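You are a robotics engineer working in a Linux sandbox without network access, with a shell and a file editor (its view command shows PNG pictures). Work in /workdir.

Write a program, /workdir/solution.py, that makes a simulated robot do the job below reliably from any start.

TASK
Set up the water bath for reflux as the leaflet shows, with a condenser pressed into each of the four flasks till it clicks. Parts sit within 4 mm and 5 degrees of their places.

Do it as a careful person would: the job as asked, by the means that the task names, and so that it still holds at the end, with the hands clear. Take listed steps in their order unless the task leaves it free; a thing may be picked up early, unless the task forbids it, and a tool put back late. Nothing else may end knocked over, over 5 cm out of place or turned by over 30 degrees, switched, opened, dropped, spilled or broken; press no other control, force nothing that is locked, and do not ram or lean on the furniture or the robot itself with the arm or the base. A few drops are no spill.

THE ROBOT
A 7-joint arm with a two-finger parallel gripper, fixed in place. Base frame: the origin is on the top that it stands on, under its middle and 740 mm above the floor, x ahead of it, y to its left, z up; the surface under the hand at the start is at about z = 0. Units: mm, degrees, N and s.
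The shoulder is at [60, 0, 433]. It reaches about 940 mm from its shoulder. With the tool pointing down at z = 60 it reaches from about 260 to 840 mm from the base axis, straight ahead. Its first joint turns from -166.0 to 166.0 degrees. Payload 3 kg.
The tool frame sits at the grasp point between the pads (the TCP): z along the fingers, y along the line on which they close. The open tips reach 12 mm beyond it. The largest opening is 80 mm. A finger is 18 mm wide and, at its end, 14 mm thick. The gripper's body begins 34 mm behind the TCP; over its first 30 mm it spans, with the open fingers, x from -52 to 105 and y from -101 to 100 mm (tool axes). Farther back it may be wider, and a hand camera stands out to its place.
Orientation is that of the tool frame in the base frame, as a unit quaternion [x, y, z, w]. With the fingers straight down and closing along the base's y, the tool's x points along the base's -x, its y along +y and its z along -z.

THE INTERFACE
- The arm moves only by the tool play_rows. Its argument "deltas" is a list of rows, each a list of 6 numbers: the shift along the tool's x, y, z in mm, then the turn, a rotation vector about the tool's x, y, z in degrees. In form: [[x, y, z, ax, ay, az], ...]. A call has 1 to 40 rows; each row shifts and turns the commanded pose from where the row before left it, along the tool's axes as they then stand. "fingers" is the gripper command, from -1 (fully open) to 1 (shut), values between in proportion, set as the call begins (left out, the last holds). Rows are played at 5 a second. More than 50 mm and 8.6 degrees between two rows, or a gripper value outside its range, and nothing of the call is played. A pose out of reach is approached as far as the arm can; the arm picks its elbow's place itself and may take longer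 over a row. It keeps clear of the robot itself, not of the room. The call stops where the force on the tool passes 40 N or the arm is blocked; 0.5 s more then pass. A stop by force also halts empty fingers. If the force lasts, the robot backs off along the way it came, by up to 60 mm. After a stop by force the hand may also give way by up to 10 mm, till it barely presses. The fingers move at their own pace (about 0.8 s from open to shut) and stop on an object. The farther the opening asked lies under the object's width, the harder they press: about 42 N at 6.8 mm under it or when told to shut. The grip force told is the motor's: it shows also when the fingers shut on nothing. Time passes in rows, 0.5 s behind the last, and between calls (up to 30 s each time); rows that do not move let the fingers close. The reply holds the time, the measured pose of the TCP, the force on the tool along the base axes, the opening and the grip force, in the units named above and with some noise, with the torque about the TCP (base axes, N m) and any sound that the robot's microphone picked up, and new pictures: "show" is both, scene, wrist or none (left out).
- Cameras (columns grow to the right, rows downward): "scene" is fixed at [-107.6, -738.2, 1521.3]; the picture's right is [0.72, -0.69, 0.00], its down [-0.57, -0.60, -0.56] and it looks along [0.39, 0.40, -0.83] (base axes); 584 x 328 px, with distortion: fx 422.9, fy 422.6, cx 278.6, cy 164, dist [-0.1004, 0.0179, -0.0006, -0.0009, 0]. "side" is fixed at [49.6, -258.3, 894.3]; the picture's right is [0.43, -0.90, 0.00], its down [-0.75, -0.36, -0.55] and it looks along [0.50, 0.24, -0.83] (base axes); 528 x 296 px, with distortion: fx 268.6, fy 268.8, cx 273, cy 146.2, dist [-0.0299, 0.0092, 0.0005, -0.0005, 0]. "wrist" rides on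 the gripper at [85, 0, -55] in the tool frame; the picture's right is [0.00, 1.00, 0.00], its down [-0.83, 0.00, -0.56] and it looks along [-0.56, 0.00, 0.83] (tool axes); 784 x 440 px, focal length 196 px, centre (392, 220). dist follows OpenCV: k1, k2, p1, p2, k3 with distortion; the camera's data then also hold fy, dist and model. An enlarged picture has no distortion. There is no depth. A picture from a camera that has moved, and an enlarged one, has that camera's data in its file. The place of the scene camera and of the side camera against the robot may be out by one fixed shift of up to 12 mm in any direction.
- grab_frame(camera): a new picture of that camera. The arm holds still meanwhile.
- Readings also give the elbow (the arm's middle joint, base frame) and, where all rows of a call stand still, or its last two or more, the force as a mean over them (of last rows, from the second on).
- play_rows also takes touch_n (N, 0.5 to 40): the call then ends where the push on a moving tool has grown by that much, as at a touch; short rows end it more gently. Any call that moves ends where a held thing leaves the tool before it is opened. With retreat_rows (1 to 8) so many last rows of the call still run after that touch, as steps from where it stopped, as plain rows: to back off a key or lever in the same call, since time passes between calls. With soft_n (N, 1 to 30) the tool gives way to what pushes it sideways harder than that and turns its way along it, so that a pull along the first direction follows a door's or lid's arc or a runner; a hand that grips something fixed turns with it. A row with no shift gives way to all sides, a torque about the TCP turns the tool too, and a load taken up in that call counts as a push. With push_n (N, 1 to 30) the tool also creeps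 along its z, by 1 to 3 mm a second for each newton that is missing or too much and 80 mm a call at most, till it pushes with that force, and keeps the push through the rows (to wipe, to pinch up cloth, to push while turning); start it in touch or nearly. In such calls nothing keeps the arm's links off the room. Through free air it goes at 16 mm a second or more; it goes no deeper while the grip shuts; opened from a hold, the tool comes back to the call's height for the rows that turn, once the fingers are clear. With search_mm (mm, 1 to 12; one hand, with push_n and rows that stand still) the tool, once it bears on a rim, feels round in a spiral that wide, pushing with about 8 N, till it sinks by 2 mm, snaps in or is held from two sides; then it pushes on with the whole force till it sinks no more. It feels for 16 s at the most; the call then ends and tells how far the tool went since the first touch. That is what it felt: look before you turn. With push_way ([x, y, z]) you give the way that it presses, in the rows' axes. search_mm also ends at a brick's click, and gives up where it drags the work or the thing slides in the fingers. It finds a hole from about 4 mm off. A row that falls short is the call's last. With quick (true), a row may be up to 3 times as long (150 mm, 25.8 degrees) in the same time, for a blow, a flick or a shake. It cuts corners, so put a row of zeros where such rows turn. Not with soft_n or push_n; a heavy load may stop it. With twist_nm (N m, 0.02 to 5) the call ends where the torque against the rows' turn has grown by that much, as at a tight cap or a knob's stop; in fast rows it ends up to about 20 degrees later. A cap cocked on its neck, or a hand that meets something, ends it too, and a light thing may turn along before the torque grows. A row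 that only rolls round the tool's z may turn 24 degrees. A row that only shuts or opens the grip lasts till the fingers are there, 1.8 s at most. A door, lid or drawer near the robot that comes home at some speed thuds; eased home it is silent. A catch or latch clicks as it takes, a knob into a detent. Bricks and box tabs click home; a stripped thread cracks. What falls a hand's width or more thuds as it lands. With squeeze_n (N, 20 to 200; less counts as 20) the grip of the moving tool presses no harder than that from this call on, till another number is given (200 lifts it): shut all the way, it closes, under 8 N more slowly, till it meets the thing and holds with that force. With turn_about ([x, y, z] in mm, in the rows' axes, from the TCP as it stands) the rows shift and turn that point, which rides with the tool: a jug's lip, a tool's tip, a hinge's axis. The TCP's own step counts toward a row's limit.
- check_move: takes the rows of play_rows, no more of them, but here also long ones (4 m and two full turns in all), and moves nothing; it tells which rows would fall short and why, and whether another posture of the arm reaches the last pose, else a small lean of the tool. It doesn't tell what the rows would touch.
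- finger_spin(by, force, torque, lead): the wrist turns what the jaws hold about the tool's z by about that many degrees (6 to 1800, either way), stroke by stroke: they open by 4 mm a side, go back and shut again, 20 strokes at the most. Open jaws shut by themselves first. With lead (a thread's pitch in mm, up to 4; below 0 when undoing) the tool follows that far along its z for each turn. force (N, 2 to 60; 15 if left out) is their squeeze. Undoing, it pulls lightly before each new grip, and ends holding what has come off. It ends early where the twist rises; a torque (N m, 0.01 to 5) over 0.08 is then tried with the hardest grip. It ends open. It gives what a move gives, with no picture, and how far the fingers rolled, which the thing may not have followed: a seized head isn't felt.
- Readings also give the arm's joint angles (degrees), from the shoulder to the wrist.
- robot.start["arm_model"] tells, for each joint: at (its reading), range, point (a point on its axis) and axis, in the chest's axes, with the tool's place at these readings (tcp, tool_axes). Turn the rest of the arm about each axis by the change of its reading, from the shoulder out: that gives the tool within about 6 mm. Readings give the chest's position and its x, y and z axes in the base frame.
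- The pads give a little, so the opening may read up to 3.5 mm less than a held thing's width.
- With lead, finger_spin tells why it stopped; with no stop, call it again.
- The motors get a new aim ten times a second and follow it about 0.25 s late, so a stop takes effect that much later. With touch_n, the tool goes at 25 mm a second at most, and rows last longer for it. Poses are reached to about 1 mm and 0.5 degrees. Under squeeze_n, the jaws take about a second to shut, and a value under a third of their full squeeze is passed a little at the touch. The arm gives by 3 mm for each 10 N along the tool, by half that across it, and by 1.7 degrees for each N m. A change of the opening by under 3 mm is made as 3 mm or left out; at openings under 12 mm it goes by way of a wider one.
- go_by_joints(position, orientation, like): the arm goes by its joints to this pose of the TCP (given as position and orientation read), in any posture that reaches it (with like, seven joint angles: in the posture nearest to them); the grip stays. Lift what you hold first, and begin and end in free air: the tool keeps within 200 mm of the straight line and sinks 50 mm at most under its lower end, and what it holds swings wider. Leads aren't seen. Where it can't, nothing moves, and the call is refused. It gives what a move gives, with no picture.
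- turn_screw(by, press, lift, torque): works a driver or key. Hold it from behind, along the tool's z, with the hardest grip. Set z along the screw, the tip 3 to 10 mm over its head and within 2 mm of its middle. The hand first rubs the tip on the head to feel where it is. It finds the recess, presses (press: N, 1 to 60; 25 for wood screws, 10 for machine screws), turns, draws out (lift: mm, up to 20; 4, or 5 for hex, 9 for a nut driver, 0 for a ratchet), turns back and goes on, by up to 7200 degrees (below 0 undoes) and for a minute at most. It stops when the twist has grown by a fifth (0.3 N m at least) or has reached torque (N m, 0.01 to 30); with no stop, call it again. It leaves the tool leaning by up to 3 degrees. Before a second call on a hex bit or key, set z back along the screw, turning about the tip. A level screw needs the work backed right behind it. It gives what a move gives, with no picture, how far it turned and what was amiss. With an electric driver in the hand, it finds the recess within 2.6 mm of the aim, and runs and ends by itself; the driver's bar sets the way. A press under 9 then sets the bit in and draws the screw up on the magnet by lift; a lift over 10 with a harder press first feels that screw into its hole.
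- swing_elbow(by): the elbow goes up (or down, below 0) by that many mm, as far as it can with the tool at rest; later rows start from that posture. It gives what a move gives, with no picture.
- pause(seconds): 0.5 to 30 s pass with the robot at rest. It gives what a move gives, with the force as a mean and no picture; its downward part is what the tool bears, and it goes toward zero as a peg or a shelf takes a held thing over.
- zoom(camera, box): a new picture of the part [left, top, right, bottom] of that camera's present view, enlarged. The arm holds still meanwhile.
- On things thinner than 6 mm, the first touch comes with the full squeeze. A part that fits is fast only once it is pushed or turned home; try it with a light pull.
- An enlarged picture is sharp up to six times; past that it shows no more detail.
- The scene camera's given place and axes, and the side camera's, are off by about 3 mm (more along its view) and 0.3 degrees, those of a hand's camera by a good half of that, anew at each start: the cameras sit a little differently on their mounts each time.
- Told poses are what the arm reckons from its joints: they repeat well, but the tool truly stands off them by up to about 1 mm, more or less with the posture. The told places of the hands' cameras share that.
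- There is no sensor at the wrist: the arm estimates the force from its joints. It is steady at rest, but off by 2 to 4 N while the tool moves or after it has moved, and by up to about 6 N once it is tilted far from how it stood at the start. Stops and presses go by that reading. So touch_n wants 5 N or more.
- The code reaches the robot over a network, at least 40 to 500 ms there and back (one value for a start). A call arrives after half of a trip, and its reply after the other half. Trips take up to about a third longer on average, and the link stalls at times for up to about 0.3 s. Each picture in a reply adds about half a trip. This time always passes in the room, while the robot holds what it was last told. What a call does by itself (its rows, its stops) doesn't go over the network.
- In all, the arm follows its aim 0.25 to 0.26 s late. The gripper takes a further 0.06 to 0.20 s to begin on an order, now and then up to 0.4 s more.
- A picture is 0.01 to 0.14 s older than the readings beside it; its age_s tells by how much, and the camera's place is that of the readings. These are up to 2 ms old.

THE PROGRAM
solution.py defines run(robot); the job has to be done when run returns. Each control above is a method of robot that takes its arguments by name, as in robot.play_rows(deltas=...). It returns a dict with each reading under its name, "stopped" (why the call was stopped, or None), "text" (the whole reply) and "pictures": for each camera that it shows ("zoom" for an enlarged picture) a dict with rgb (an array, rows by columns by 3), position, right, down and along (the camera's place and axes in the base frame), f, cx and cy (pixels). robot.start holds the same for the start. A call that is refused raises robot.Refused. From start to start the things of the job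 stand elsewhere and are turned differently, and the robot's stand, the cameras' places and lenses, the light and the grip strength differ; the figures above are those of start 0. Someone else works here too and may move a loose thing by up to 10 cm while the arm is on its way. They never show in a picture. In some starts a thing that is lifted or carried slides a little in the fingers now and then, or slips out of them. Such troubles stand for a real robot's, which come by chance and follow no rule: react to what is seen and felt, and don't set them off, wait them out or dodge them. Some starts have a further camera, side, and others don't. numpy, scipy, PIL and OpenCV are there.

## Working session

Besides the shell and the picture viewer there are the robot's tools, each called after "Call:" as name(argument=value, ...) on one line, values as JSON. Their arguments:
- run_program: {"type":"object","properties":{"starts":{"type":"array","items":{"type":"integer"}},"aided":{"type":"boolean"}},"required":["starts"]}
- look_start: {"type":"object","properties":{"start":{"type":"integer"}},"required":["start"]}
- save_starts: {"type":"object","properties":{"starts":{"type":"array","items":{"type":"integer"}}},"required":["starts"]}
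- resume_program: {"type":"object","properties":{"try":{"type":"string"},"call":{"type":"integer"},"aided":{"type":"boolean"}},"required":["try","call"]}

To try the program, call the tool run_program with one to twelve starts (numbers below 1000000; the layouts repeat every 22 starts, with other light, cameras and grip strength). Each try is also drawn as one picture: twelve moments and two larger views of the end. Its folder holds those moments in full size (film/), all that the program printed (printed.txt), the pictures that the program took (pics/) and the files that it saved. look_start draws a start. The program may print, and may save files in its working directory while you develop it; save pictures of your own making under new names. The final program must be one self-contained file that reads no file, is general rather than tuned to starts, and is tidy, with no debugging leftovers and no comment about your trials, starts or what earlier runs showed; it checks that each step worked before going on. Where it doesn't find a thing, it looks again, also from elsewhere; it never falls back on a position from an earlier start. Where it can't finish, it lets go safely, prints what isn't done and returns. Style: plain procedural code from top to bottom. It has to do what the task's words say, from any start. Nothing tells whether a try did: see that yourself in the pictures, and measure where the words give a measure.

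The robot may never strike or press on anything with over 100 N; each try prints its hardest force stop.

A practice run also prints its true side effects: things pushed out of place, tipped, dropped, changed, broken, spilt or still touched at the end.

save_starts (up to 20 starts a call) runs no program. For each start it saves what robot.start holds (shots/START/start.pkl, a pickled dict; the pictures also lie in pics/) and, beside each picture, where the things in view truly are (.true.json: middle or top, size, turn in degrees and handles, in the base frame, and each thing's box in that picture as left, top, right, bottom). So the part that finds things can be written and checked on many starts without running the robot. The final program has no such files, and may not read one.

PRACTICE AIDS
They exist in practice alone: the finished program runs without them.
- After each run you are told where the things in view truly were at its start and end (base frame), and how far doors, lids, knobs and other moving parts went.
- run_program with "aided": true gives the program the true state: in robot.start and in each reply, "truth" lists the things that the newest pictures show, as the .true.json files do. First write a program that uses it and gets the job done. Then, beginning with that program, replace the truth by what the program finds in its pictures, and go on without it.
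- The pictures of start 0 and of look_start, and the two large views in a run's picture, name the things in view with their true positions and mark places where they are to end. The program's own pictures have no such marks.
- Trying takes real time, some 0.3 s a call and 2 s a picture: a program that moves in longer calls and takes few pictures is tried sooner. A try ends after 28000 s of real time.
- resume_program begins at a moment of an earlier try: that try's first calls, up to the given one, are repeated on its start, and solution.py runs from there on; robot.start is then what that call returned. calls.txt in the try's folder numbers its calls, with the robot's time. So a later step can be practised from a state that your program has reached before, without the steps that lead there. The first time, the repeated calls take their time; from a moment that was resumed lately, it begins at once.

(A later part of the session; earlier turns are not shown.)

Call:
run_program(starts=[112,113,114,115,116,117,118,119,120,121,122,123])

```text
start 112: the program ran to its end; ended at 792 s after 485 calls; force stops 0; side effects: none; picture: runs/033_start112/film.png
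truly, at the start (base frame, mm): flask rack middle [308.0, 192.0, 36.0], turned 0.0 degrees; bath cover middle [267.0, -39.0, 18.0], turned 6.0 degrees; reflux flask middle [695.0, 24.0, 55.0], turned -179.0 degrees; cover ring middle [447.0, -116.0, 12.0], turned -178.0 degrees; reflux flask middle [782.0, 34.0, 55.0], turned 166.0 degrees; cover ring middle [565.0, -100.0, 12.0], turned -177.0 degrees; reflux flask middle [928.0, 15.0, 55.0], turned -177.0 degrees; cover ring middle [676.0, -85.0, 12.0], turned -160.0 degrees; reflux flask middle [923.0, -109.0, 55.0], turned 168.0 degrees; cover ring middle [813.0, -104.0, 12.0], turned -164.0 degrees; bath thermometer middle [886.0, 230.0, 101.0], turned -161.0 degrees; air condenser middle [692.0, 162.0, 124.0], turned -161.0 degrees; air condenser middle [739.0, 178.0, 124.0], turned -161.0 degrees; air condenser middle [787.0, 195.0, 124.0], turned -161.0 degrees; air condenser middle [834.0, 211.0, 124.0], turned -161.0 degrees
truly, at the end (base frame, mm): flask rack middle [511.0, 80.0, 62.0], turned -1.0 degrees; bath cover middle [510.0, 79.0, 117.0], turned 0.0 degrees; reflux flask middle [554.0, 123.0, 85.0], turned -121.0 degrees; cover ring middle [466.0, 123.0, 115.0], turned -145.0 degrees; reflux flask middle [554.0, 36.0, 85.0], turned 168.0 degrees; cover ring middle [554.0, 124.0, 115.0], turned -152.0 degrees; reflux flask middle [467.0, 122.0, 85.0], turned -84.0 degrees; cover ring middle [554.0, 35.0, 115.0], turned -147.0 degrees; reflux flask middle [467.0, 36.0, 85.0], turned -95.0 degrees; cover ring middle [466.0, 35.0, 115.0], turned -151.0 degrees; bath thermometer middle [510.0, 154.0, 148.0], turned -27.0 degrees; air condenser middle [554.0, 123.0, 202.0], turned -176.0 degrees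; air condenser middle [554.0, 36.0, 202.0], turned -142.0 degrees; air condenser middle [467.0, 122.0, 202.0], turned -159.0 degrees; air condenser middle [467.0, 36.0, 202.0], turned -171.0 degrees

start 113: the program ran to its end; ended at 872 s after 483 calls; force stops 0; side effects: none; picture: runs/033_start113/film.png
truly, at the start (base frame, mm): flask rack middle [257.0, 181.0, 36.0], turned -8.0 degrees; bath cover middle [259.0, -41.0, 18.0], turned -3.0 degrees; reflux flask middle [691.0, 66.0, 55.0], turned -155.0 degrees; cover ring middle [439.0, -84.0, 12.0], turned 156.0 degrees; reflux flask middle [795.0, 18.0, 55.0], turned -164.0 degrees; cover ring middle [562.0, -108.0, 12.0], turned -165.0 degrees; reflux flask middle [887.0, 39.0, 55.0], turned -179.0 degrees; cover ring middle [676.0, -67.0, 12.0], turned -169.0 degrees; reflux flask middle [921.0, -84.0, 55.0], turned -165.0 degrees; cover ring middle [804.0, -107.0, 12.0], turned -177.0 degrees; bath thermometer middle [932.0, 166.0, 101.0], turned 177.0 degrees; air condenser middle [727.0, 176.0, 124.0], turned 177.0 degrees; air condenser middle [777.0, 174.0, 124.0], turned 177.0 degrees; air condenser middle [827.0, 171.0, 124.0], turned 177.0 degrees; air condenser middle [877.0, 169.0, 124.0], turned 177.0 degrees
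truly, at the end (base frame, mm): flask rack middle [510.0, 79.0, 62.0], turned 0.0 degrees; bath cover middle [511.0, 81.0, 117.0], turned 0.0 degrees; reflux flask middle [553.0, 124.0, 85.0], turned -119.0 degrees; cover ring middle [468.0, 126.0, 115.0], turned -175.0 degrees; reflux flask middle [554.0, 37.0, 85.0], turned 169.0 degrees; cover ring middle [555.0, 125.0, 115.0], turned -139.0 degrees; reflux flask middle [467.0, 124.0, 85.0], turned 46.0 degrees; cover ring middle [555.0, 38.0, 115.0], turned -159.0 degrees; reflux flask middle [465.0, 36.0, 85.0], turned -62.0 degrees; cover ring middle [467.0, 38.0, 115.0], turned -164.0 degrees; bath thermometer middle [511.0, 158.0, 148.0], turned -2.0 degrees; air condenser middle [553.0, 124.0, 202.0], turned 177.0 degrees; air condenser middle [554.0, 37.0, 202.0], turned 138.0 degrees; air condenser middle [467.0, 124.0, 202.0], turned -178.0 degrees; air condenser middle [465.0, 36.0, 202.0], turned -174.0 degrees

start 114: the program ran to its end; ended at 760 s after 462 calls; force stops 0; side effects: none; picture: runs/033_start114/film.png
truly, at the start (base frame, mm): flask rack middle [308.0, -34.0, 36.0], turned 1.0 degrees; bath cover middle [216.0, -252.0, 18.0], turned -3.0 degrees; reflux flask middle [676.0, -177.0, 55.0], turned 170.0 degrees; cover ring middle [436.0, -296.0, 12.0], turned 155.0 degrees; reflux flask middle [783.0, -164.0, 55.0], turned -169.0 degrees; cover ring middle [571.0, -271.0, 12.0], turned -176.0 degrees; reflux flask middle [900.0, -184.0, 55.0], turned -177.0 degrees; cover ring middle [681.0, -311.0, 12.0], turned -173.0 degrees; reflux flask middle [892.0, -295.0, 55.0], turned -159.0 degrees; cover ring middle [793.0, -309.0, 12.0], turned 176.0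 degrees; bath thermometer middle [900.0, -43.0, 101.0], turned -175.0 degrees; air condenser middle [696.0, -61.0, 124.0], turned -175.0 degrees; air condenser middle [746.0, -57.0, 124.0], turned -175.0 degrees; air condenser middle [795.0, -53.0, 124.0], turned -175.0 degrees; air condenser middle [845.0, -48.0, 124.0], turned -175.0 degrees; leaflet middle [471.0, 174.0, 133.0], turned 0.0 degrees
truly, at the end (base frame, mm): flask rack middle [510.0, -121.0, 62.0], turned 0.0 degrees; bath cover middle [510.0, -122.0, 117.0], turned 0.0 degrees; reflux flask middle [552.0, -165.0, 85.0], turned -163.0 degrees; cover ring middle [554.0, -165.0, 115.0], turned 174.0 degrees; reflux flask middle [553.0, -76.0, 85.0], turned -165.0 degrees; cover ring middle [554.0, -78.0, 115.0], turned -158.0 degrees; reflux flask middle [466.0, -164.0, 85.0], turned -139.0 degrees; cover ring middle [466.0, -165.0, 115.0], turned -168.0 degrees; reflux flask middle [465.0, -76.0, 85.0], turned -36.0 degrees; cover ring middle [465.0, -77.0, 115.0], turned -171.0 degrees; bath thermometer middle [511.0, -46.0, 148.0], turned -88.0 degrees; air condenser middle [552.0, -165.0, 202.0], turned 175.0 degrees; air condenser middle [553.0, -76.0, 202.0], turned 136.0 degrees; air condenser middle [466.0, -164.0, 202.0], turned 167.0 degrees; air condenser middle [465.0, -76.0, 202.0], turned 178.0 degrees; leaflet middle [471.0, 174.0, 133.0], turned 0.0 degrees

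start 115: the program ran to its end; ended at 724 s after 465 calls; force stops 0; side effects: none; picture: runs/033_start115/film.png
truly, at the start (base frame, mm): flask rack middle [255.0, 190.0, 36.0], turned 3.0 degrees; bath cover middle [236.0, -30.0, 18.0], turned 0.0 degrees; reflux flask middle [668.0, 5.0, 55.0], turned 162.0 degrees; cover ring middle [415.0, -112.0, 12.0], turned -171.0 degrees; reflux flask middle [779.0, -7.0, 55.0], turned 180.0 degrees; cover ring middle [540.0, -79.0, 12.0], turned 170.0 degrees; reflux flask middle [916.0, 6.0, 55.0], turned -169.0 degrees; cover ring middle [664.0, -117.0, 12.0], turned -171.0 degrees; reflux flask middle [889.0, -89.0, 55.0], turned 165.0 degrees; cover ring middle [767.0, -98.0, 12.0], turned 174.0 degrees; bath thermometer middle [861.0, 130.0, 101.0], turned 161.0 degrees; air condenser middle [668.0, 197.0, 124.0], turned 161.0 degrees; air condenser middle [715.0, 180.0, 124.0], turned 161.0 degrees; air condenser middle [762.0, 164.0, 124.0], turned 161.0 degrees; air condenser middle [810.0, 148.0, 124.0], turned 161.0 degrees; leaflet middle [419.0, 418.0, 133.0], turned -1.0 degrees
truly, at the end (base frame, mm): flask rack middle [511.0, 81.0, 62.0], turned 0.0 degrees; bath cover middle [511.0, 80.0, 117.0], turned 0.0 degrees; reflux flask middle [554.0, 124.0, 85.0], turned -140.0 degrees; cover ring middle [467.0, 124.0, 115.0], turned -137.0 degrees; reflux flask middle [553.0, 36.0, 85.0], turned 170.0 degrees; cover ring middle [555.0, 124.0, 115.0], turned -152.0 degrees; reflux flask middle [465.0, 38.0, 85.0], turned -86.0 degrees; cover ring middle [555.0, 36.0, 115.0], turned -156.0 degrees; reflux flask middle [466.0, 124.0, 85.0], turned 38.0 degrees; cover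 ring middle [467.0, 36.0, 115.0], turned -172.0 degrees; bath thermometer middle [511.0, 156.0, 148.0], turned 177.0 degrees; air condenser middle [554.0, 124.0, 202.0], turned 157.0 degrees; air condenser middle [553.0, 36.0, 202.0], turned 135.0 degrees; air condenser middle [466.0, 124.0, 202.0], turned 165.0 degrees; air condenser middle [465.0, 38.0, 202.0], turned 155.0 degrees

start 116: the program ran to its end; ended at 846 s after 476 calls; force stops 0; side effects: none; picture: runs/033_start116/film.png
truly, at the start (base frame, mm): flask rack middle [290.0, 184.0, 36.0], turned -4.0 degrees; bath cover middle [270.0, -43.0, 18.0], turned -8.0 degrees; reflux flask middle [667.0, 62.0, 55.0], turned 168.0 degrees; cover ring middle [448.0, -93.0, 12.0], turned -179.0 degrees; reflux flask middle [774.0, 76.0, 55.0], turned -163.0 degrees; cover ring middle [552.0, -84.0, 12.0], turned -166.0 degrees; reflux flask middle [918.0, 124.0, 55.0], turned 156.0 degrees; cover ring middle [681.0, -49.0, 12.0], turned -169.0 degrees; reflux flask middle [937.0, -11.0, 55.0], turned -168.0 degrees; cover ring middle [826.0, -53.0, 12.0], turned 145.0 degrees; bath thermometer middle [787.0, 214.0, 101.0], turned 175.0 degrees; air condenser middle [583.0, 232.0, 124.0], turned 175.0 degrees; air condenser middle [632.0, 228.0, 124.0], turned 175.0 degrees; air condenser middle [682.0, 224.0, 124.0], turned 175.0 degrees; air condenser middle [732.0, 219.0, 124.0], turned 175.0 degrees; leaflet middle [508.0, 402.0, 133.0], turned -2.0 degrees
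truly, at the end (base frame, mm): flask rack middle [511.0, 80.0, 62.0], turned 0.0 degrees; bath cover middle [511.0, 81.0, 117.0], turned 0.0 degrees; reflux flask middle [553.0, 125.0, 85.0], turned -138.0 degrees; cover ring middle [466.0, 37.0, 115.0], turned -139.0 degrees; reflux flask middle [553.0, 35.0, 85.0], turned -165.0 degrees; cover ring middle [554.0, 125.0, 115.0], turned -142.0 degrees; reflux flask middle [465.0, 123.0, 85.0], turned -69.0 degrees; cover ring middle [555.0, 37.0, 115.0], turned -160.0 degrees; reflux flask middle [466.0, 37.0, 85.0], turned -77.0 degrees; cover ring middle [466.0, 124.0, 115.0], turned 166.0 degrees; bath thermometer middle [511.0, 156.0, 148.0], turned 176.0 degrees; air condenser middle [553.0, 125.0, 202.0], turned 165.0 degrees; air condenser middle [553.0, 35.0, 202.0], turned 128.0 degrees; air condenser middle [465.0, 123.0, 202.0], turned 171.0 degrees; air condenser middle [466.0, 37.0, 202.0], turned 161.0 degrees

start 117: the program ran to its end; ended at 806 s after 335 calls; force stops 0; side effects: none; picture: runs/033_start117/film.png
truly, at the start (base frame, mm): flask rack middle [239.0, 192.0, 36.0], turned 7.0 degrees; bath cover middle [264.0, -59.0, 18.0], turned 2.0 degrees; reflux flask middle [677.0, 38.0, 55.0], turned 165.0 degrees; cover ring middle [454.0, -94.0, 12.0], turned 172.0 degrees; reflux flask middle [792.0, 16.0, 55.0], turned -179.0 degrees; cover ring middle [559.0, -115.0, 12.0], turned -178.0 degrees; reflux flask middle [922.0, 16.0, 55.0], turned 176.0 degrees; cover ring middle [680.0, -60.0, 12.0], turned 173.0 degrees; reflux flask middle [883.0, -109.0, 55.0], turned 157.0 degrees; cover ring middle [785.0, -83.0, 12.0], turned 179.0 degrees; bath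 thermometer middle [885.0, 181.0, 101.0], turned -172.0 degrees; air condenser middle [682.0, 153.0, 124.0], turned -172.0 degrees; air condenser middle [732.0, 160.0, 124.0], turned -172.0 degrees; air condenser middle [781.0, 167.0, 124.0], turned -172.0 degrees; air condenser middle [831.0, 174.0, 124.0], turned -172.0 degrees
truly, at the end (base frame, mm): flask rack middle [511.0, 81.0, 62.0], turned 0.0 degrees; bath cover middle [264.0, -59.0, 18.0], turned 2.0 degrees; reflux flask middle [555.0, 126.0, 85.0], turned -169.0 degrees; cover ring middle [454.0, -94.0, 12.0], turned 172.0 degrees; reflux flask middle [554.0, 37.0, 85.0], turned -176.0 degrees; cover ring middle [559.0, -115.0, 12.0], turned -178.0 degrees; reflux flask middle [956.0, -103.0, 24.0], turned -162.0 degrees; cover ring middle [680.0, -60.0, 12.0], turned 173.0 degrees; reflux flask middle [467.0, 125.0, 85.0], turned 31.0 degrees; cover ring middle [785.0, -83.0, 12.0], turned 179.0 degrees; bath thermometer middle [885.0, 181.0, 101.0], turned -172.0 degrees; air condenser middle [682.0, 153.0, 124.0], turned -172.0 degrees; air condenser middle [732.0, 160.0, 124.0], turned -172.0 degrees; air condenser middle [781.0, 167.0, 124.0], turned -172.0 degrees; air condenser middle [831.0, 174.0, 124.0], turned -172.0 degrees; condenser holder middle [786.0, 167.0, 31.0], turned 8.0 degrees
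Stopped: a flask is not in place: it has fallen over where the hand cannot take it. Not in place: 1 x flask, 1 x cover, 4 x ring, 1 x thermometer, 4 x condenser

start 118: the program ran to its end; ended at 817 s after 510 calls; force stops 1, the hardest at 40 N; side effects: none; picture: runs/033_start118/film.png
truly, at the start (base frame, mm): flask rack middle [248.0, 195.0, 36.0], turned -2.0 degrees; bath cover middle [281.0, -10.0, 18.0], turned 0.0 degrees; reflux flask middle [670.0, 134.0, 55.0], turned 164.0 degrees; cover ring middle [451.0, -87.0, 12.0], turned -170.0 degrees; reflux flask middle [780.0, 106.0, 55.0], turned 166.0 degrees; cover ring middle [560.0, -73.0, 12.0], turned 175.0 degrees; reflux flask middle [903.0, 76.0, 55.0], turned -174.0 degrees; cover ring middle [671.0, -124.0, 12.0], turned -180.0 degrees; reflux flask middle [933.0, -12.0, 55.0], turned 177.0 degrees; cover ring middle [705.0, -18.0, 12.0], turned 180.0 degrees; bath thermometer middle [816.0, 244.0, 101.0], turned -178.0 degrees; air condenser middle [612.0, 236.0, 124.0], turned -178.0 degrees; air condenser middle [662.0, 238.0, 124.0], turned -178.0 degrees; air condenser middle [711.0, 240.0, 124.0], turned -178.0 degrees; air condenser middle [761.0, 242.0, 124.0], turned -178.0 degrees
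truly, at the end (base frame, mm): flask rack middle [509.0, 80.0, 62.0], turned 0.0 degrees; bath cover middle [510.0, 80.0, 117.0], turned 0.0 degrees; reflux flask middle [554.0, 124.0, 85.0], turned 166.0 degrees; cover ring middle [466.0, 124.0, 115.0], turned -140.0 degrees; reflux flask middle [553.0, 37.0, 85.0], turned 161.0 degrees; cover ring middle [554.0, 124.0, 115.0], turned -163.0 degrees; reflux flask middle [466.0, 36.0, 85.0], turned -92.0 degrees; cover ring middle [554.0, 36.0, 115.0], turned -164.0 degrees; reflux flask middle [465.0, 123.0, 85.0], turned -94.0 degrees; cover ring middle [466.0, 35.0, 115.0], turned -174.0 degrees; bath thermometer middle [510.0, 156.0, 148.0], turned 179.0 degrees; air condenser middle [466.0, 36.0, 202.0], turned 132.0 degrees; air condenser middle [554.0, 124.0, 202.0], turned 175.0 degrees; air condenser middle [553.0, 37.0, 202.0], turned 137.0 degrees; air condenser middle [465.0, 123.0, 202.0], turned 174.0 degrees

start 119: the program ran to its end; ended at 795 s after 477 calls; force stops 0; side effects: none; picture: runs/033_start119/film.png
truly, at the start (base frame, mm): flask rack middle [272.0, 174.0, 36.0], turned 3.0 degrees; bath cover middle [246.0, -47.0, 18.0], turned 3.0 degrees; reflux flask middle [671.0, 77.0, 55.0], turned 160.0 degrees; cover ring middle [435.0, -72.0, 12.0], turned -163.0 degrees; reflux flask middle [796.0, 23.0, 55.0], turned 174.0 degrees; cover ring middle [547.0, -123.0, 12.0], turned 180.0 degrees; reflux flask middle [913.0, 35.0, 55.0], turned -166.0 degrees; cover ring middle [663.0, -119.0, 12.0], turned 176.0 degrees; reflux flask middle [931.0, -111.0, 55.0], turned -175.0 degrees; cover ring middle [792.0, -107.0, 12.0], turned 179.0 degrees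; bath thermometer middle [916.0, 183.0, 101.0], turned 177.0 degrees; air condenser middle [711.0, 195.0, 124.0], turned 177.0 degrees; air condenser middle [761.0, 192.0, 124.0], turned 177.0 degrees; air condenser middle [811.0, 189.0, 124.0], turned 177.0 degrees; air condenser middle [861.0, 186.0, 124.0], turned 177.0 degrees
truly, at the end (base frame, mm): flask rack middle [509.0, 79.0, 62.0], turned 0.0 degrees; bath cover middle [511.0, 81.0, 117.0], turned 0.0 degrees; reflux flask middle [552.0, 125.0, 85.0], turned -163.0 degrees; cover ring middle [466.0, 124.0, 115.0], turned -76.0 degrees; reflux flask middle [553.0, 37.0, 85.0], turned 161.0 degrees; cover ring middle [554.0, 126.0, 115.0], turned -155.0 degrees; reflux flask middle [466.0, 122.0, 85.0], turned -20.0 degrees; cover ring middle [554.0, 37.0, 115.0], turned -169.0 degrees; reflux flask middle [464.0, 36.0, 85.0], turned -78.0 degrees; cover ring middle [466.0, 37.0, 115.0], turned -167.0 degrees; bath thermometer middle [511.0, 157.0, 148.0], turned -3.0 degrees; air condenser middle [552.0, 125.0, 202.0], turned 174.0 degrees; air condenser middle [553.0, 37.0, 202.0], turned 136.0 degrees; air condenser middle [466.0, 122.0, 202.0], turned 173.0 degrees; air condenser middle [464.0, 36.0, 202.0], turned -145.0 degrees

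start 120: the program ran to its end; ended at 1250 s after 682 calls; force stops 0; side effects: none; picture: runs/033_start120/film.png
truly, at the start (base frame, mm): flask rack middle [297.0, 193.0, 36.0], turned 1.0 degrees; bath cover middle [281.0, -20.0, 18.0], turned 1.0 degrees; reflux flask middle [691.0, 8.0, 55.0], turned 167.0 degrees; cover ring middle [463.0, -77.0, 12.0], turned 179.0 degrees; reflux flask middle [787.0, -2.0, 55.0], turned 180.0 degrees; cover ring middle [562.0, -91.0, 12.0], turned 177.0 degrees; reflux flask middle [923.0, 26.0, 55.0], turned 149.0 degrees; cover ring middle [679.0, -96.0, 12.0], turned -174.0 degrees; reflux flask middle [931.0, -91.0, 55.0], turned -177.0 degrees; cover ring middle [804.0, -111.0, 12.0], turned 169.0 degrees; bath thermometer middle [930.0, 214.0, 101.0], turned -163.0 degrees; air condenser middle [735.0, 153.0, 124.0], turned -163.0 degrees; air condenser middle [782.0, 168.0, 124.0], turned -163.0 degrees; air condenser middle [830.0, 182.0, 124.0], turned -163.0 degrees; air condenser middle [878.0, 197.0, 124.0], turned -163.0 degrees
truly, at the end (base frame, mm): flask rack middle [510.0, 81.0, 62.0], turned 0.0 degrees; bath cover middle [510.0, 81.0, 117.0], turned 0.0 degrees; reflux flask middle [553.0, 124.0, 85.0], turned -150.0 degrees; cover ring middle [465.0, 126.0, 115.0], turned -108.0 degrees; reflux flask middle [465.0, 36.0, 85.0], turned 55.0 degrees; cover ring middle [553.0, 126.0, 115.0], turned -158.0 degrees; reflux flask middle [554.0, 36.0, 85.0], turned -114.0 degrees; cover ring middle [554.0, 37.0, 115.0], turned -161.0 degrees; reflux flask middle [465.0, 124.0, 85.0], turned -15.0 degrees; cover ring middle [465.0, 37.0, 115.0], turned -178.0 degrees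; bath thermometer middle [510.0, 157.0, 148.0], turned 35.0 degrees; air condenser middle [553.0, 124.0, 202.0], turned -177.0 degrees; air condenser middle [554.0, 36.0, 202.0], turned -142.0 degrees; air condenser middle [465.0, 124.0, 202.0], turned -159.0 degrees; air condenser middle [465.0, 36.0, 202.0], turned -141.0 degrees

start 121: the program ran to its end; ended at 858 s after 461 calls; force stops 0; side effects: none; picture: runs/033_start121/film.png
truly, at the start (base frame, mm): flask rack middle [67.0, -824.0, 36.0], turned 94.0 degrees; bath cover middle [308.0, -787.0, 18.0], turned 92.0 degrees; reflux flask middle [162.0, -392.0, 55.0], turned -119.0 degrees; cover ring middle [320.0, -614.0, 12.0], turned -90.0 degrees; reflux flask middle [159.0, -269.0, 55.0], turned -84.0 degrees; cover ring middle [327.0, -498.0, 12.0], turned -86.0 degrees; reflux flask middle [225.0, -147.0, 55.0], turned -101.0 degrees; cover ring middle [360.0, -381.0, 12.0], turned -107.0 degrees; reflux flask middle [363.0, -181.0, 55.0], turned -92.0 degrees; cover ring middle [347.0, -269.0, 12.0], turned -90.0 degrees; bath thermometer middle [58.0, -192.0, 101.0], turned -89.0 degrees; air condenser middle [61.0, -397.0, 124.0], turned -89.0 degrees; air condenser middle [60.0, -347.0, 124.0], turned -89.0 degrees; air condenser middle [60.0, -297.0, 124.0], turned -89.0 degrees; air condenser middle [59.0, -247.0, 124.0], turned -89.0 degrees
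truly, at the end (base frame, mm): flask rack middle [169.0, -541.0, 62.0], turned 90.0 degrees; bath cover middle [169.0, -539.0, 117.0], turned 90.0 degrees; reflux flask middle [214.0, -584.0, 85.0], turned -89.0 degrees; cover ring middle [124.0, -495.0, 115.0], turned -87.0 degrees; reflux flask middle [213.0, -496.0, 85.0], turned -93.0 degrees; cover ring middle [125.0, -584.0, 115.0], turned -78.0 degrees; reflux flask middle [126.0, -496.0, 85.0], turned 170.0 degrees; cover ring middle [213.0, -584.0, 115.0], turned -130.0 degrees; reflux flask middle [125.0, -583.0, 85.0], turned -145.0 degrees; cover ring middle [213.0, -495.0, 115.0], turned -120.0 degrees; bath thermometer middle [93.0, -539.0, 148.0], turned -100.0 degrees; air condenser middle [214.0, -584.0, 202.0], turned -74.0 degrees; air condenser middle [125.0, -583.0, 202.0], turned -53.0 degrees; air condenser middle [213.0, -496.0, 202.0], turned -72.0 degrees; air condenser middle [126.0, -496.0, 202.0], turned -129.0 degrees; leaflet middle [-158.0, -453.0, 133.0], turned 85.0 degrees

start 122: the program ran to its end; ended at 969 s after 512 calls; force stops 0; side effects: none; picture: runs/033_start122/film.png
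truly, at the start (base frame, mm): flask rack middle [238.0, 176.0, 36.0], turned -7.0 degrees; bath cover middle [250.0, -42.0, 18.0], turned 0.0 degrees; reflux flask middle [688.0, 17.0, 55.0], turned -168.0 degrees; cover ring middle [446.0, -104.0, 12.0], turned 175.0 degrees; reflux flask middle [793.0, 5.0, 55.0], turned -173.0 degrees; cover ring middle [569.0, -65.0, 12.0], turned 171.0 degrees; reflux flask middle [910.0, 3.0, 55.0], turned -175.0 degrees; cover ring middle [680.0, -104.0, 12.0], turned 177.0 degrees; reflux flask middle [916.0, -91.0, 55.0], turned -179.0 degrees; cover ring middle [782.0, -114.0, 12.0], turned -176.0 degrees; bath thermometer middle [889.0, 116.0, 101.0], turned 169.0 degrees; air condenser middle [687.0, 155.0, 124.0], turned 169.0 degrees; air condenser middle [737.0, 145.0, 124.0], turned 169.0 degrees; air condenser middle [786.0, 136.0, 124.0], turned 169.0 degrees; air condenser middle [835.0, 126.0, 124.0], turned 169.0 degrees; leaflet middle [504.0, 413.0, 133.0], turned 0.0 degrees
truly, at the end (base frame, mm): flask rack middle [510.0, 79.0, 62.0], turned 0.0 degrees; bath cover middle [511.0, 79.0, 117.0], turned 0.0 degrees; reflux flask middle [553.0, 124.0, 85.0], turned -155.0 degrees; cover ring middle [467.0, 124.0, 115.0], turned -153.0 degrees; reflux flask middle [553.0, 36.0, 85.0], turned -170.0 degrees; cover ring middle [554.0, 124.0, 115.0], turned -114.0 degrees; reflux flask middle [465.0, 123.0, 85.0], turned -21.0 degrees; cover ring middle [555.0, 37.0, 115.0], turned -169.0 degrees; reflux flask middle [465.0, 35.0, 85.0], turned -85.0 degrees; cover ring middle [467.0, 36.0, 115.0], turned -161.0 degrees; bath thermometer middle [510.0, 155.0, 148.0], turned -109.0 degrees; air condenser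 middle [553.0, 124.0, 202.0], turned 170.0 degrees; air condenser middle [553.0, 36.0, 202.0], turned 131.0 degrees; air condenser middle [465.0, 123.0, 202.0], turned 175.0 degrees; air condenser middle [465.0, 35.0, 202.0], turned 157.0 degrees

start 123: the program ran to its end; ended at 785 s after 453 calls; force stops 0; side effects: none; picture: runs/033_start123/film.png
truly, at the start (base frame, mm): flask rack middle [51.0, -821.0, 36.0], turned 86.0 degrees; bath cover middle [275.0, -796.0, 18.0], turned 96.0 degrees; reflux flask middle [236.0, -378.0, 55.0], turned -62.0 degrees; cover ring middle [341.0, -611.0, 12.0], turned -97.0 degrees; reflux flask middle [215.0, -262.0, 55.0], turned -101.0 degrees; cover ring middle [345.0, -492.0, 12.0], turned -72.0 degrees; reflux flask middle [220.0, -119.0, 55.0], turned -98.0 degrees; cover ring middle [355.0, -368.0, 12.0], turned -84.0 degrees; reflux flask middle [355.0, -126.0, 55.0], turned -69.0 degrees; cover ring middle [341.0, -242.0, 12.0], turned -81.0 degrees; bath thermometer middle [104.0, -184.0, 101.0], turned -113.0 degrees; air condenser middle [25.0, -373.0, 124.0], turned -113.0 degrees; air condenser middle [44.0, -327.0, 124.0], turned -113.0 degrees; air condenser middle [64.0, -281.0, 124.0], turned -113.0 degrees; air condenser middle [83.0, -235.0, 124.0], turned -113.0 degrees
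truly, at the end (base frame, mm): flask rack middle [170.0, -541.0, 62.0], turned 90.0 degrees; bath cover middle [169.0, -539.0, 117.0], turned 90.0 degrees; reflux flask middle [213.0, -584.0, 85.0], turned -118.0 degrees; cover ring middle [126.0, -496.0, 115.0], turned -84.0 degrees; reflux flask middle [213.0, -496.0, 85.0], turned -84.0 degrees; cover ring middle [212.0, -584.0, 115.0], turned -73.0 degrees; reflux flask middle [125.0, -496.0, 85.0], turned 115.0 degrees; cover ring middle [125.0, -584.0, 115.0], turned -120.0 degrees; reflux flask middle [125.0, -584.0, 85.0], turned -128.0 degrees; cover ring middle [213.0, -495.0, 115.0], turned -113.0 degrees; bath thermometer middle [93.0, -540.0, 148.0], turned -171.0 degrees; air condenser middle [213.0, -584.0, 202.0], turned -93.0 degrees; air condenser middle [125.0, -584.0, 202.0], turned -50.0 degrees; air condenser middle [213.0, -496.0, 202.0], turned -141.0 degrees; air condenser middle [125.0, -496.0, 202.0], turned -158.0 degrees; leaflet middle [-164.0, -526.0, 133.0], turned 91.0 degrees
```

View /workdir/runs/033_start117/film.png

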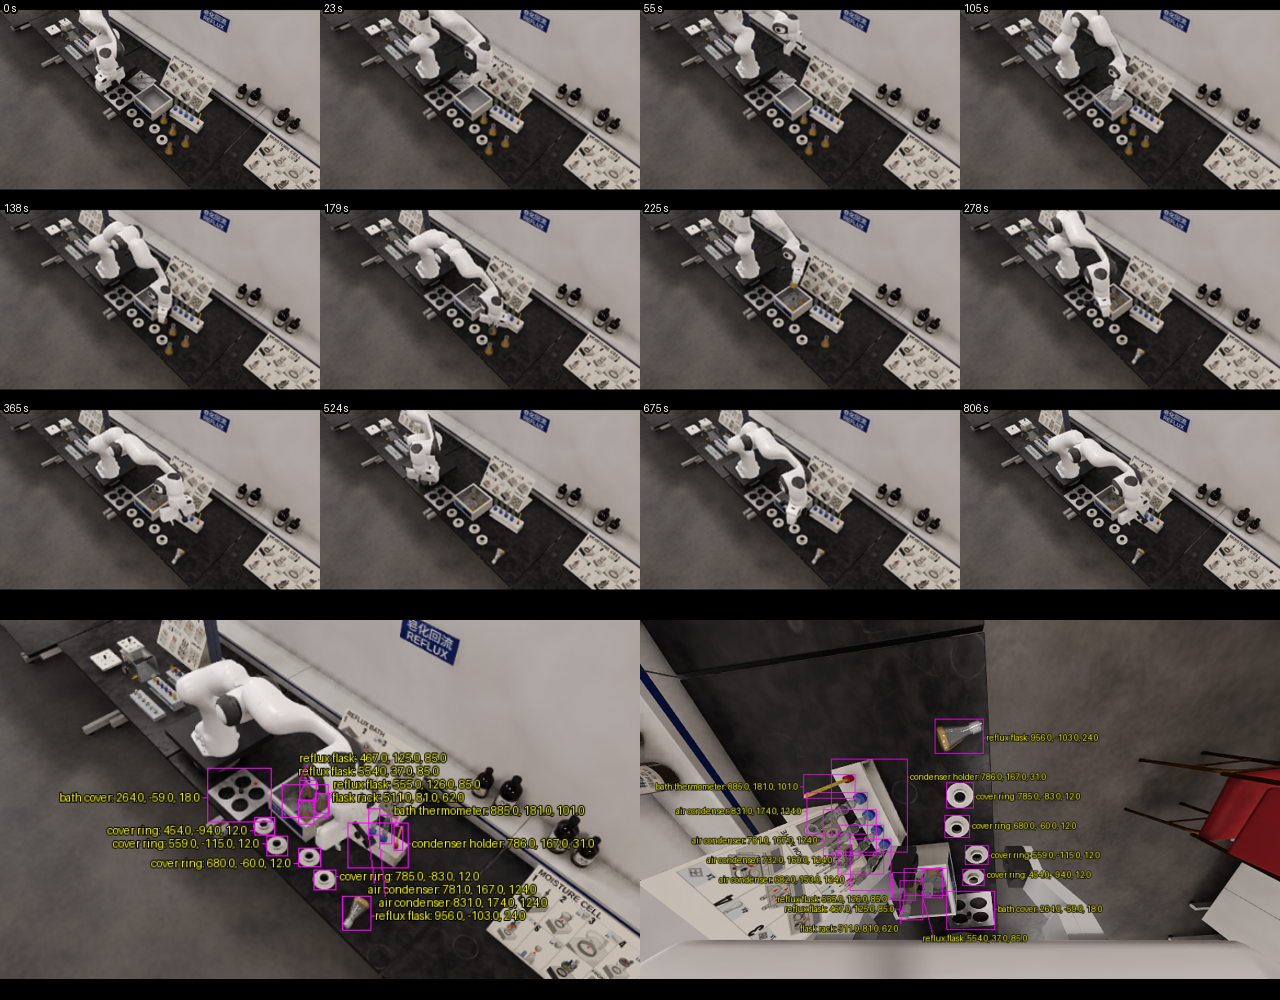

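```bash
cd /workdir; ls runs/033_start117 runs/033_start117/film; ls runs/033_start117/pics | wc -l; awk '{printf "%s:%s:%s ", $1,$2,substr($4,1,4)} NR>40 && NR%14==0 {print ""}' runs/033_start117/calls.txt | tail -22
```

```text
runs/033_start117:
calls.txt
film
film.png
pics
printed.txt
solution.py

runs/033_start117/film:
00_0s.png
01_23s.png
02_55s.png
03_105s.png
04_138s.png
05_179s.png
06_225s.png
07_278s.png
08_365s.png
09_524s.png
10_675s.png
11_806s.png
200
1:1.0:play 2:2.9:go_b 3:3.9:paus 4:4.0:grab 5:6.9:go_b 6:8.0:paus 7:8.0:grab 8:10.5:go_b 9:11.6:paus 10:11.6:zoom 11:13.3:play 12:13.4:zoom 13:15.0:play 14:18.4:go_b 15:19.5:paus 16:19.5:zoom 17:22.3:go_b 18:23.4:paus 19:23.5:zoom 20:25.1:play 21:25.2:zoom 22:26.8:play 23:34.0:go_b 24:35.1:paus 25:35.2:zoom 26:42.6:go_b 27:43.7:paus 28:43.8:zoom 29:48.9:go_b 30:50.0:paus 31:50.1:zoom 32:55.2:go_b 33:56.2:paus 34:56.3:zoom 35:68.2:go_b 36:68.2:chec 37:70.6:play 38:70.7:zoom 39:72.7:play 40:74.9:play 41:76.2:play 42:77.2:play 
43:78.4:play 44:79.4:play 45:80.6:play 46:82.2:play 47:82.2:zoom 48:89.5:play 49:90.5:play 50:90.6:zoom 51:96.3:play 52:97.2:play 53:105.2:play 54:105.3:zoom 55:114.3:play 56:116.3:play 
57:117.5:play 58:119.1:play 59:119.2:zoom 60:123.2:play 61:124.8:go_b 62:125.9:paus 63:126.0:zoom 64:130.0:go_b 65:130.1:chec 66:132.3:play 67:132.3:zoom 68:134.0:play 69:136.2:play 70:138.3:play 
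71:139.3:play 72:140.4:play 73:142.2:play 74:142.3:zoom 75:145.2:play 76:145.3:zoom 77:146.2:zoom 78:148.9:play 79:149.9:play 80:151.5:play 81:153.2:play 82:154.5:play 83:156.0:play 84:156.1:zoom 
85:159.0:play 86:161.3:go_b 87:162.4:paus 88:162.5:zoom 89:168.6:go_b 90:168.6:chec 91:170.8:play 92:170.9:zoom 93:172.5:play 94:174.9:play 95:176.4:play 96:177.4:play 97:178.6:play 98:180.4:play 
99:180.4:zoom 100:183.9:play 101:184.0:zoom 102:184.9:zoom 103:187.7:play 104:188.7:play 105:190.2:play 106:191.8:play 107:192.8:play 108:194.4:play 109:194.4:zoom 110:197.4:play 111:200.2:go_b 112:201.2:paus 
113:201.3:zoom 114:207.4:go_b 115:207.5:chec 116:209.7:play 117:209.7:zoom 118:211.3:play 119:213.5:play 120:214.7:play 121:215.7:play 122:216.9:play 123:219.1:play 124:219.1:zoom 125:224.5:play 126:225.7:play 
127:225.8:zoom 128:226.7:zoom 129:229.5:play 130:230.4:play 131:232.0:play 132:233.4:play 133:234.7:play 134:236.3:play 135:236.4:zoom 136:239.5:play 137:242.3:go_b 138:243.4:paus 139:243.5:zoom 140:249.3:go_b 
141:249.4:chec 142:251.5:play 143:251.6:zoom 144:253.2:play 145:255.4:play 146:256.6:play 147:257.6:play 148:258.8:play 149:260.4:play 150:261.8:play 151:263.3:play 152:265.0:play 153:266.5:go_b 154:267.6:paus 
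155:267.7:zoom 156:273.3:go_b 157:274.4:paus 158:274.5:zoom 159:278.3:go_b 160:279.4:paus 161:279.5:zoom 162:283.0:go_b 163:284.1:paus 164:284.2:zoom 165:287.8:go_b 166:288.9:paus 167:289.0:zoom 168:292.2:go_b 
169:293.3:paus 170:293.4:zoom 171:297.9:go_b 172:299.0:paus 173:299.0:zoom 174:303.4:go_b 175:304.5:paus 176:304.6:zoom 177:309.3:go_b 178:310.3:paus 179:310.4:zoom 180:315.7:go_b 181:316.8:paus 182:316.8:zoom 
183:323.2:go_b 184:324.3:paus 185:324.4:zoom 186:342.7:go_b 187:343.8:paus 188:343.9:zoom 189:364.5:go_b 190:365.6:paus 191:365.7:zoom 192:384.2:go_b 193:385.3:paus 194:385.4:zoom 195:390.5:go_b 196:391.6:paus 
197:391.7:zoom 198:395.5:go_b 199:396.5:paus 200:396.6:zoom 201:400.9:go_b 202:401.9:paus 203:402.0:zoom 204:405.1:go_b 205:406.2:paus 206:406.2:zoom 207:410.9:go_b 208:411.9:paus 209:412.0:zoom 210:416.2:go_b 
211:417.3:paus 212:417.4:zoom 213:422.9:go_b 214:424.0:paus 215:424.0:zoom 216:430.2:go_b 217:431.2:paus 218:431.3:zoom 219:437.5:go_b 220:438.6:paus 221:438.6:zoom 222:455.4:go_b 223:456.5:paus 224:456.6:zoom 
225:476.1:go_b 226:477.2:paus 227:477.3:zoom 228:497.4:go_b 229:498.5:paus 230:498.6:zoom 231:503.4:go_b 232:504.4:paus 233:504.5:zoom 234:508.3:go_b 235:509.3:paus 236:509.4:zoom 237:513.0:go_b 238:514.0:paus 
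239:514.1:zoom 240:517.8:go_b 241:518.9:paus 242:519.0:zoom 243:524.0:go_b 244:525.1:paus 245:525.2:zoom 246:529.2:go_b 247:530.3:paus 248:530.3:zoom 249:534.5:go_b 250:535.6:paus 251:535.6:zoom 252:541.0:go_b 
253:542.1:paus 254:542.1:zoom 255:548.0:go_b 256:549.1:paus 257:549.1:zoom 258:565.8:go_b 259:566.9:paus 260:567.0:zoom 261:586.3:go_b 262:587.4:paus 263:587.5:zoom 264:605.8:go_b 265:606.8:paus 266:606.9:zoom 
267:611.3:go_b 268:612.4:paus 269:612.5:zoom 270:615.9:go_b 271:616.9:paus 272:617.0:zoom 273:621.3:go_b 274:622.4:paus 275:622.4:zoom 276:626.4:go_b 277:627.4:paus 278:627.5:zoom 279:631.6:go_b 280:632.7:paus 
281:632.8:zoom 282:637.7:go_b 283:638.8:paus 284:638.8:zoom 285:643.4:go_b 286:644.5:paus 287:644.6:zoom 288:649.5:go_b 289:650.6:paus 290:650.7:zoom 291:657.1:go_b 292:658.1:paus 293:658.2:zoom 294:675.2:go_b 
295:676.3:paus 296:676.4:zoom 297:695.7:go_b 298:696.8:paus 299:696.8:zoom 300:714.7:go_b 301:715.8:paus 302:715.9:zoom 303:720.9:go_b 304:722.0:paus 305:722.0:zoom 306:725.8:go_b 307:726.8:paus 308:726.9:zoom 
309:731.0:go_b 310:732.1:paus 311:732.1:zoom 312:735.0:go_b 313:736.1:paus 314:736.2:zoom 315:740.7:go_b 316:741.8:paus 317:741.9:zoom 318:746.0:go_b 319:747.1:paus 320:747.2:zoom 321:752.4:go_b 322:753.5:paus 
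323:753.6:zoom 324:759.5:go_b 325:760.5:paus 326:760.6:zoom 327:766.7:go_b 328:767.8:paus 329:767.8:zoom 330:784.1:go_b 331:785.2:paus 332:785.3:zoom 333:805.0:go_b 334:806.1:paus 335:806.2:zoom 
```

```bash
cd /workdir && cat > solution.py <<'E'
def run(robot):
    print(robot.start["text"][:900])
    r = robot.grab_frame(camera="wrist")
    r = robot.grab_frame(camera="scene")
    print([(t["centre"], t["tilt"]) for t in (r["truth"]["things"] if isinstance(r["truth"], dict) else r["truth"]) if "reflux flask" in t["name"]])
E
```

```text
(no output)
```

Call:
resume_program(try="033_start117", call=149, aided=true)

```text
start 117: the program ran to its end; ended at 261 s after 2 calls; force stops 0; side effects: none; picture: runs/034_start117/film.png
truly, at the start (base frame, mm): flask rack middle [239.0, 192.0, 36.0], turned 7.0 degrees; bath cover middle [264.0, -59.0, 18.0], turned 2.0 degrees; reflux flask middle [677.0, 38.0, 55.0], turned 165.0 degrees; cover ring middle [454.0, -94.0, 12.0], turned 172.0 degrees; reflux flask middle [792.0, 16.0, 55.0], turned -179.0 degrees; cover ring middle [559.0, -115.0, 12.0], turned -178.0 degrees; reflux flask middle [922.0, 16.0, 55.0], turned 176.0 degrees; cover ring middle [680.0, -60.0, 12.0], turned 173.0 degrees; reflux flask middle [883.0, -109.0, 55.0], turned 157.0 degrees; cover ring middle [785.0, -83.0, 12.0], turned 179.0 degrees; bath thermometer middle [885.0, 181.0, 101.0], turned -172.0 degrees; air condenser middle [682.0, 153.0, 124.0], turned -172.0 degrees; air condenser middle [732.0, 160.0, 124.0], turned -172.0 degrees; air condenser middle [781.0, 167.0, 124.0], turned -172.0 degrees; air condenser middle [831.0, 174.0, 124.0], turned -172.0 degrees
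truly, at the end (base frame, mm): flask rack middle [511.0, 81.0, 62.0], turned 0.0 degrees; bath cover middle [264.0, -59.0, 18.0], turned 2.0 degrees; reflux flask middle [555.0, 126.0, 85.0], turned -169.0 degrees; cover ring middle [454.0, -94.0, 12.0], turned 172.0 degrees; reflux flask middle [554.0, 37.0, 85.0], turned -176.0 degrees; cover ring middle [559.0, -115.0, 12.0], turned -178.0 degrees; reflux flask middle [956.0, -103.0, 24.0], turned -162.0 degrees; cover ring middle [680.0, -60.0, 12.0], turned 173.0 degrees; reflux flask middle [467.0, 125.0, 85.0], turned 31.0 degrees; cover ring middle [785.0, -83.0, 12.0], turned 179.0 degrees; bath thermometer middle [885.0, 181.0, 101.0], turned -172.0 degrees; air condenser middle [682.0, 153.0, 124.0], turned -172.0 degrees; air condenser middle [732.0, 160.0, 124.0], turned -172.0 degrees; air condenser middle [781.0, 167.0, 124.0], turned -172.0 degrees; air condenser middle [831.0, 174.0, 124.0], turned -172.0 degrees; condenser holder middle [786.0, 167.0, 31.0], turned 8.0 degrees
time: 260.4
position: [914.7, 13.5, 233.9]
orientation: [-0.134, 0.963, 0.032, 0.231]
contact_force: [-1.5, -0.4, -0.6]
moment: [0.2, -0.11, -0.1]
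finger_gap: 0.0
gripper_force: 32.7
joint angles: [-3.6, 61.0, 6.2, 61.2, 4.6, 32.2, -21.0]
elbow: [376.0, -10.9, 513.9]
joints allow a turn about the tool's z of: [160.0, -210.0]
chest position: [0.2, 0.0, 433.0]
chest axes: [[1.0, 0.0, 0.0001], [0.0, 1.0, 0.0], [-0.0001, 0.0, 1.0]]
stopped in row 6: the held thing left the tool; the commanded pose is now the measured one
[([555.0, 126.0, 85.0], 0), ([554.0, 37.0, 85.0], 0), ([956.0, -103.0, 24.0], 100), ([467.0, 125.0, 85.0], 0)]
```

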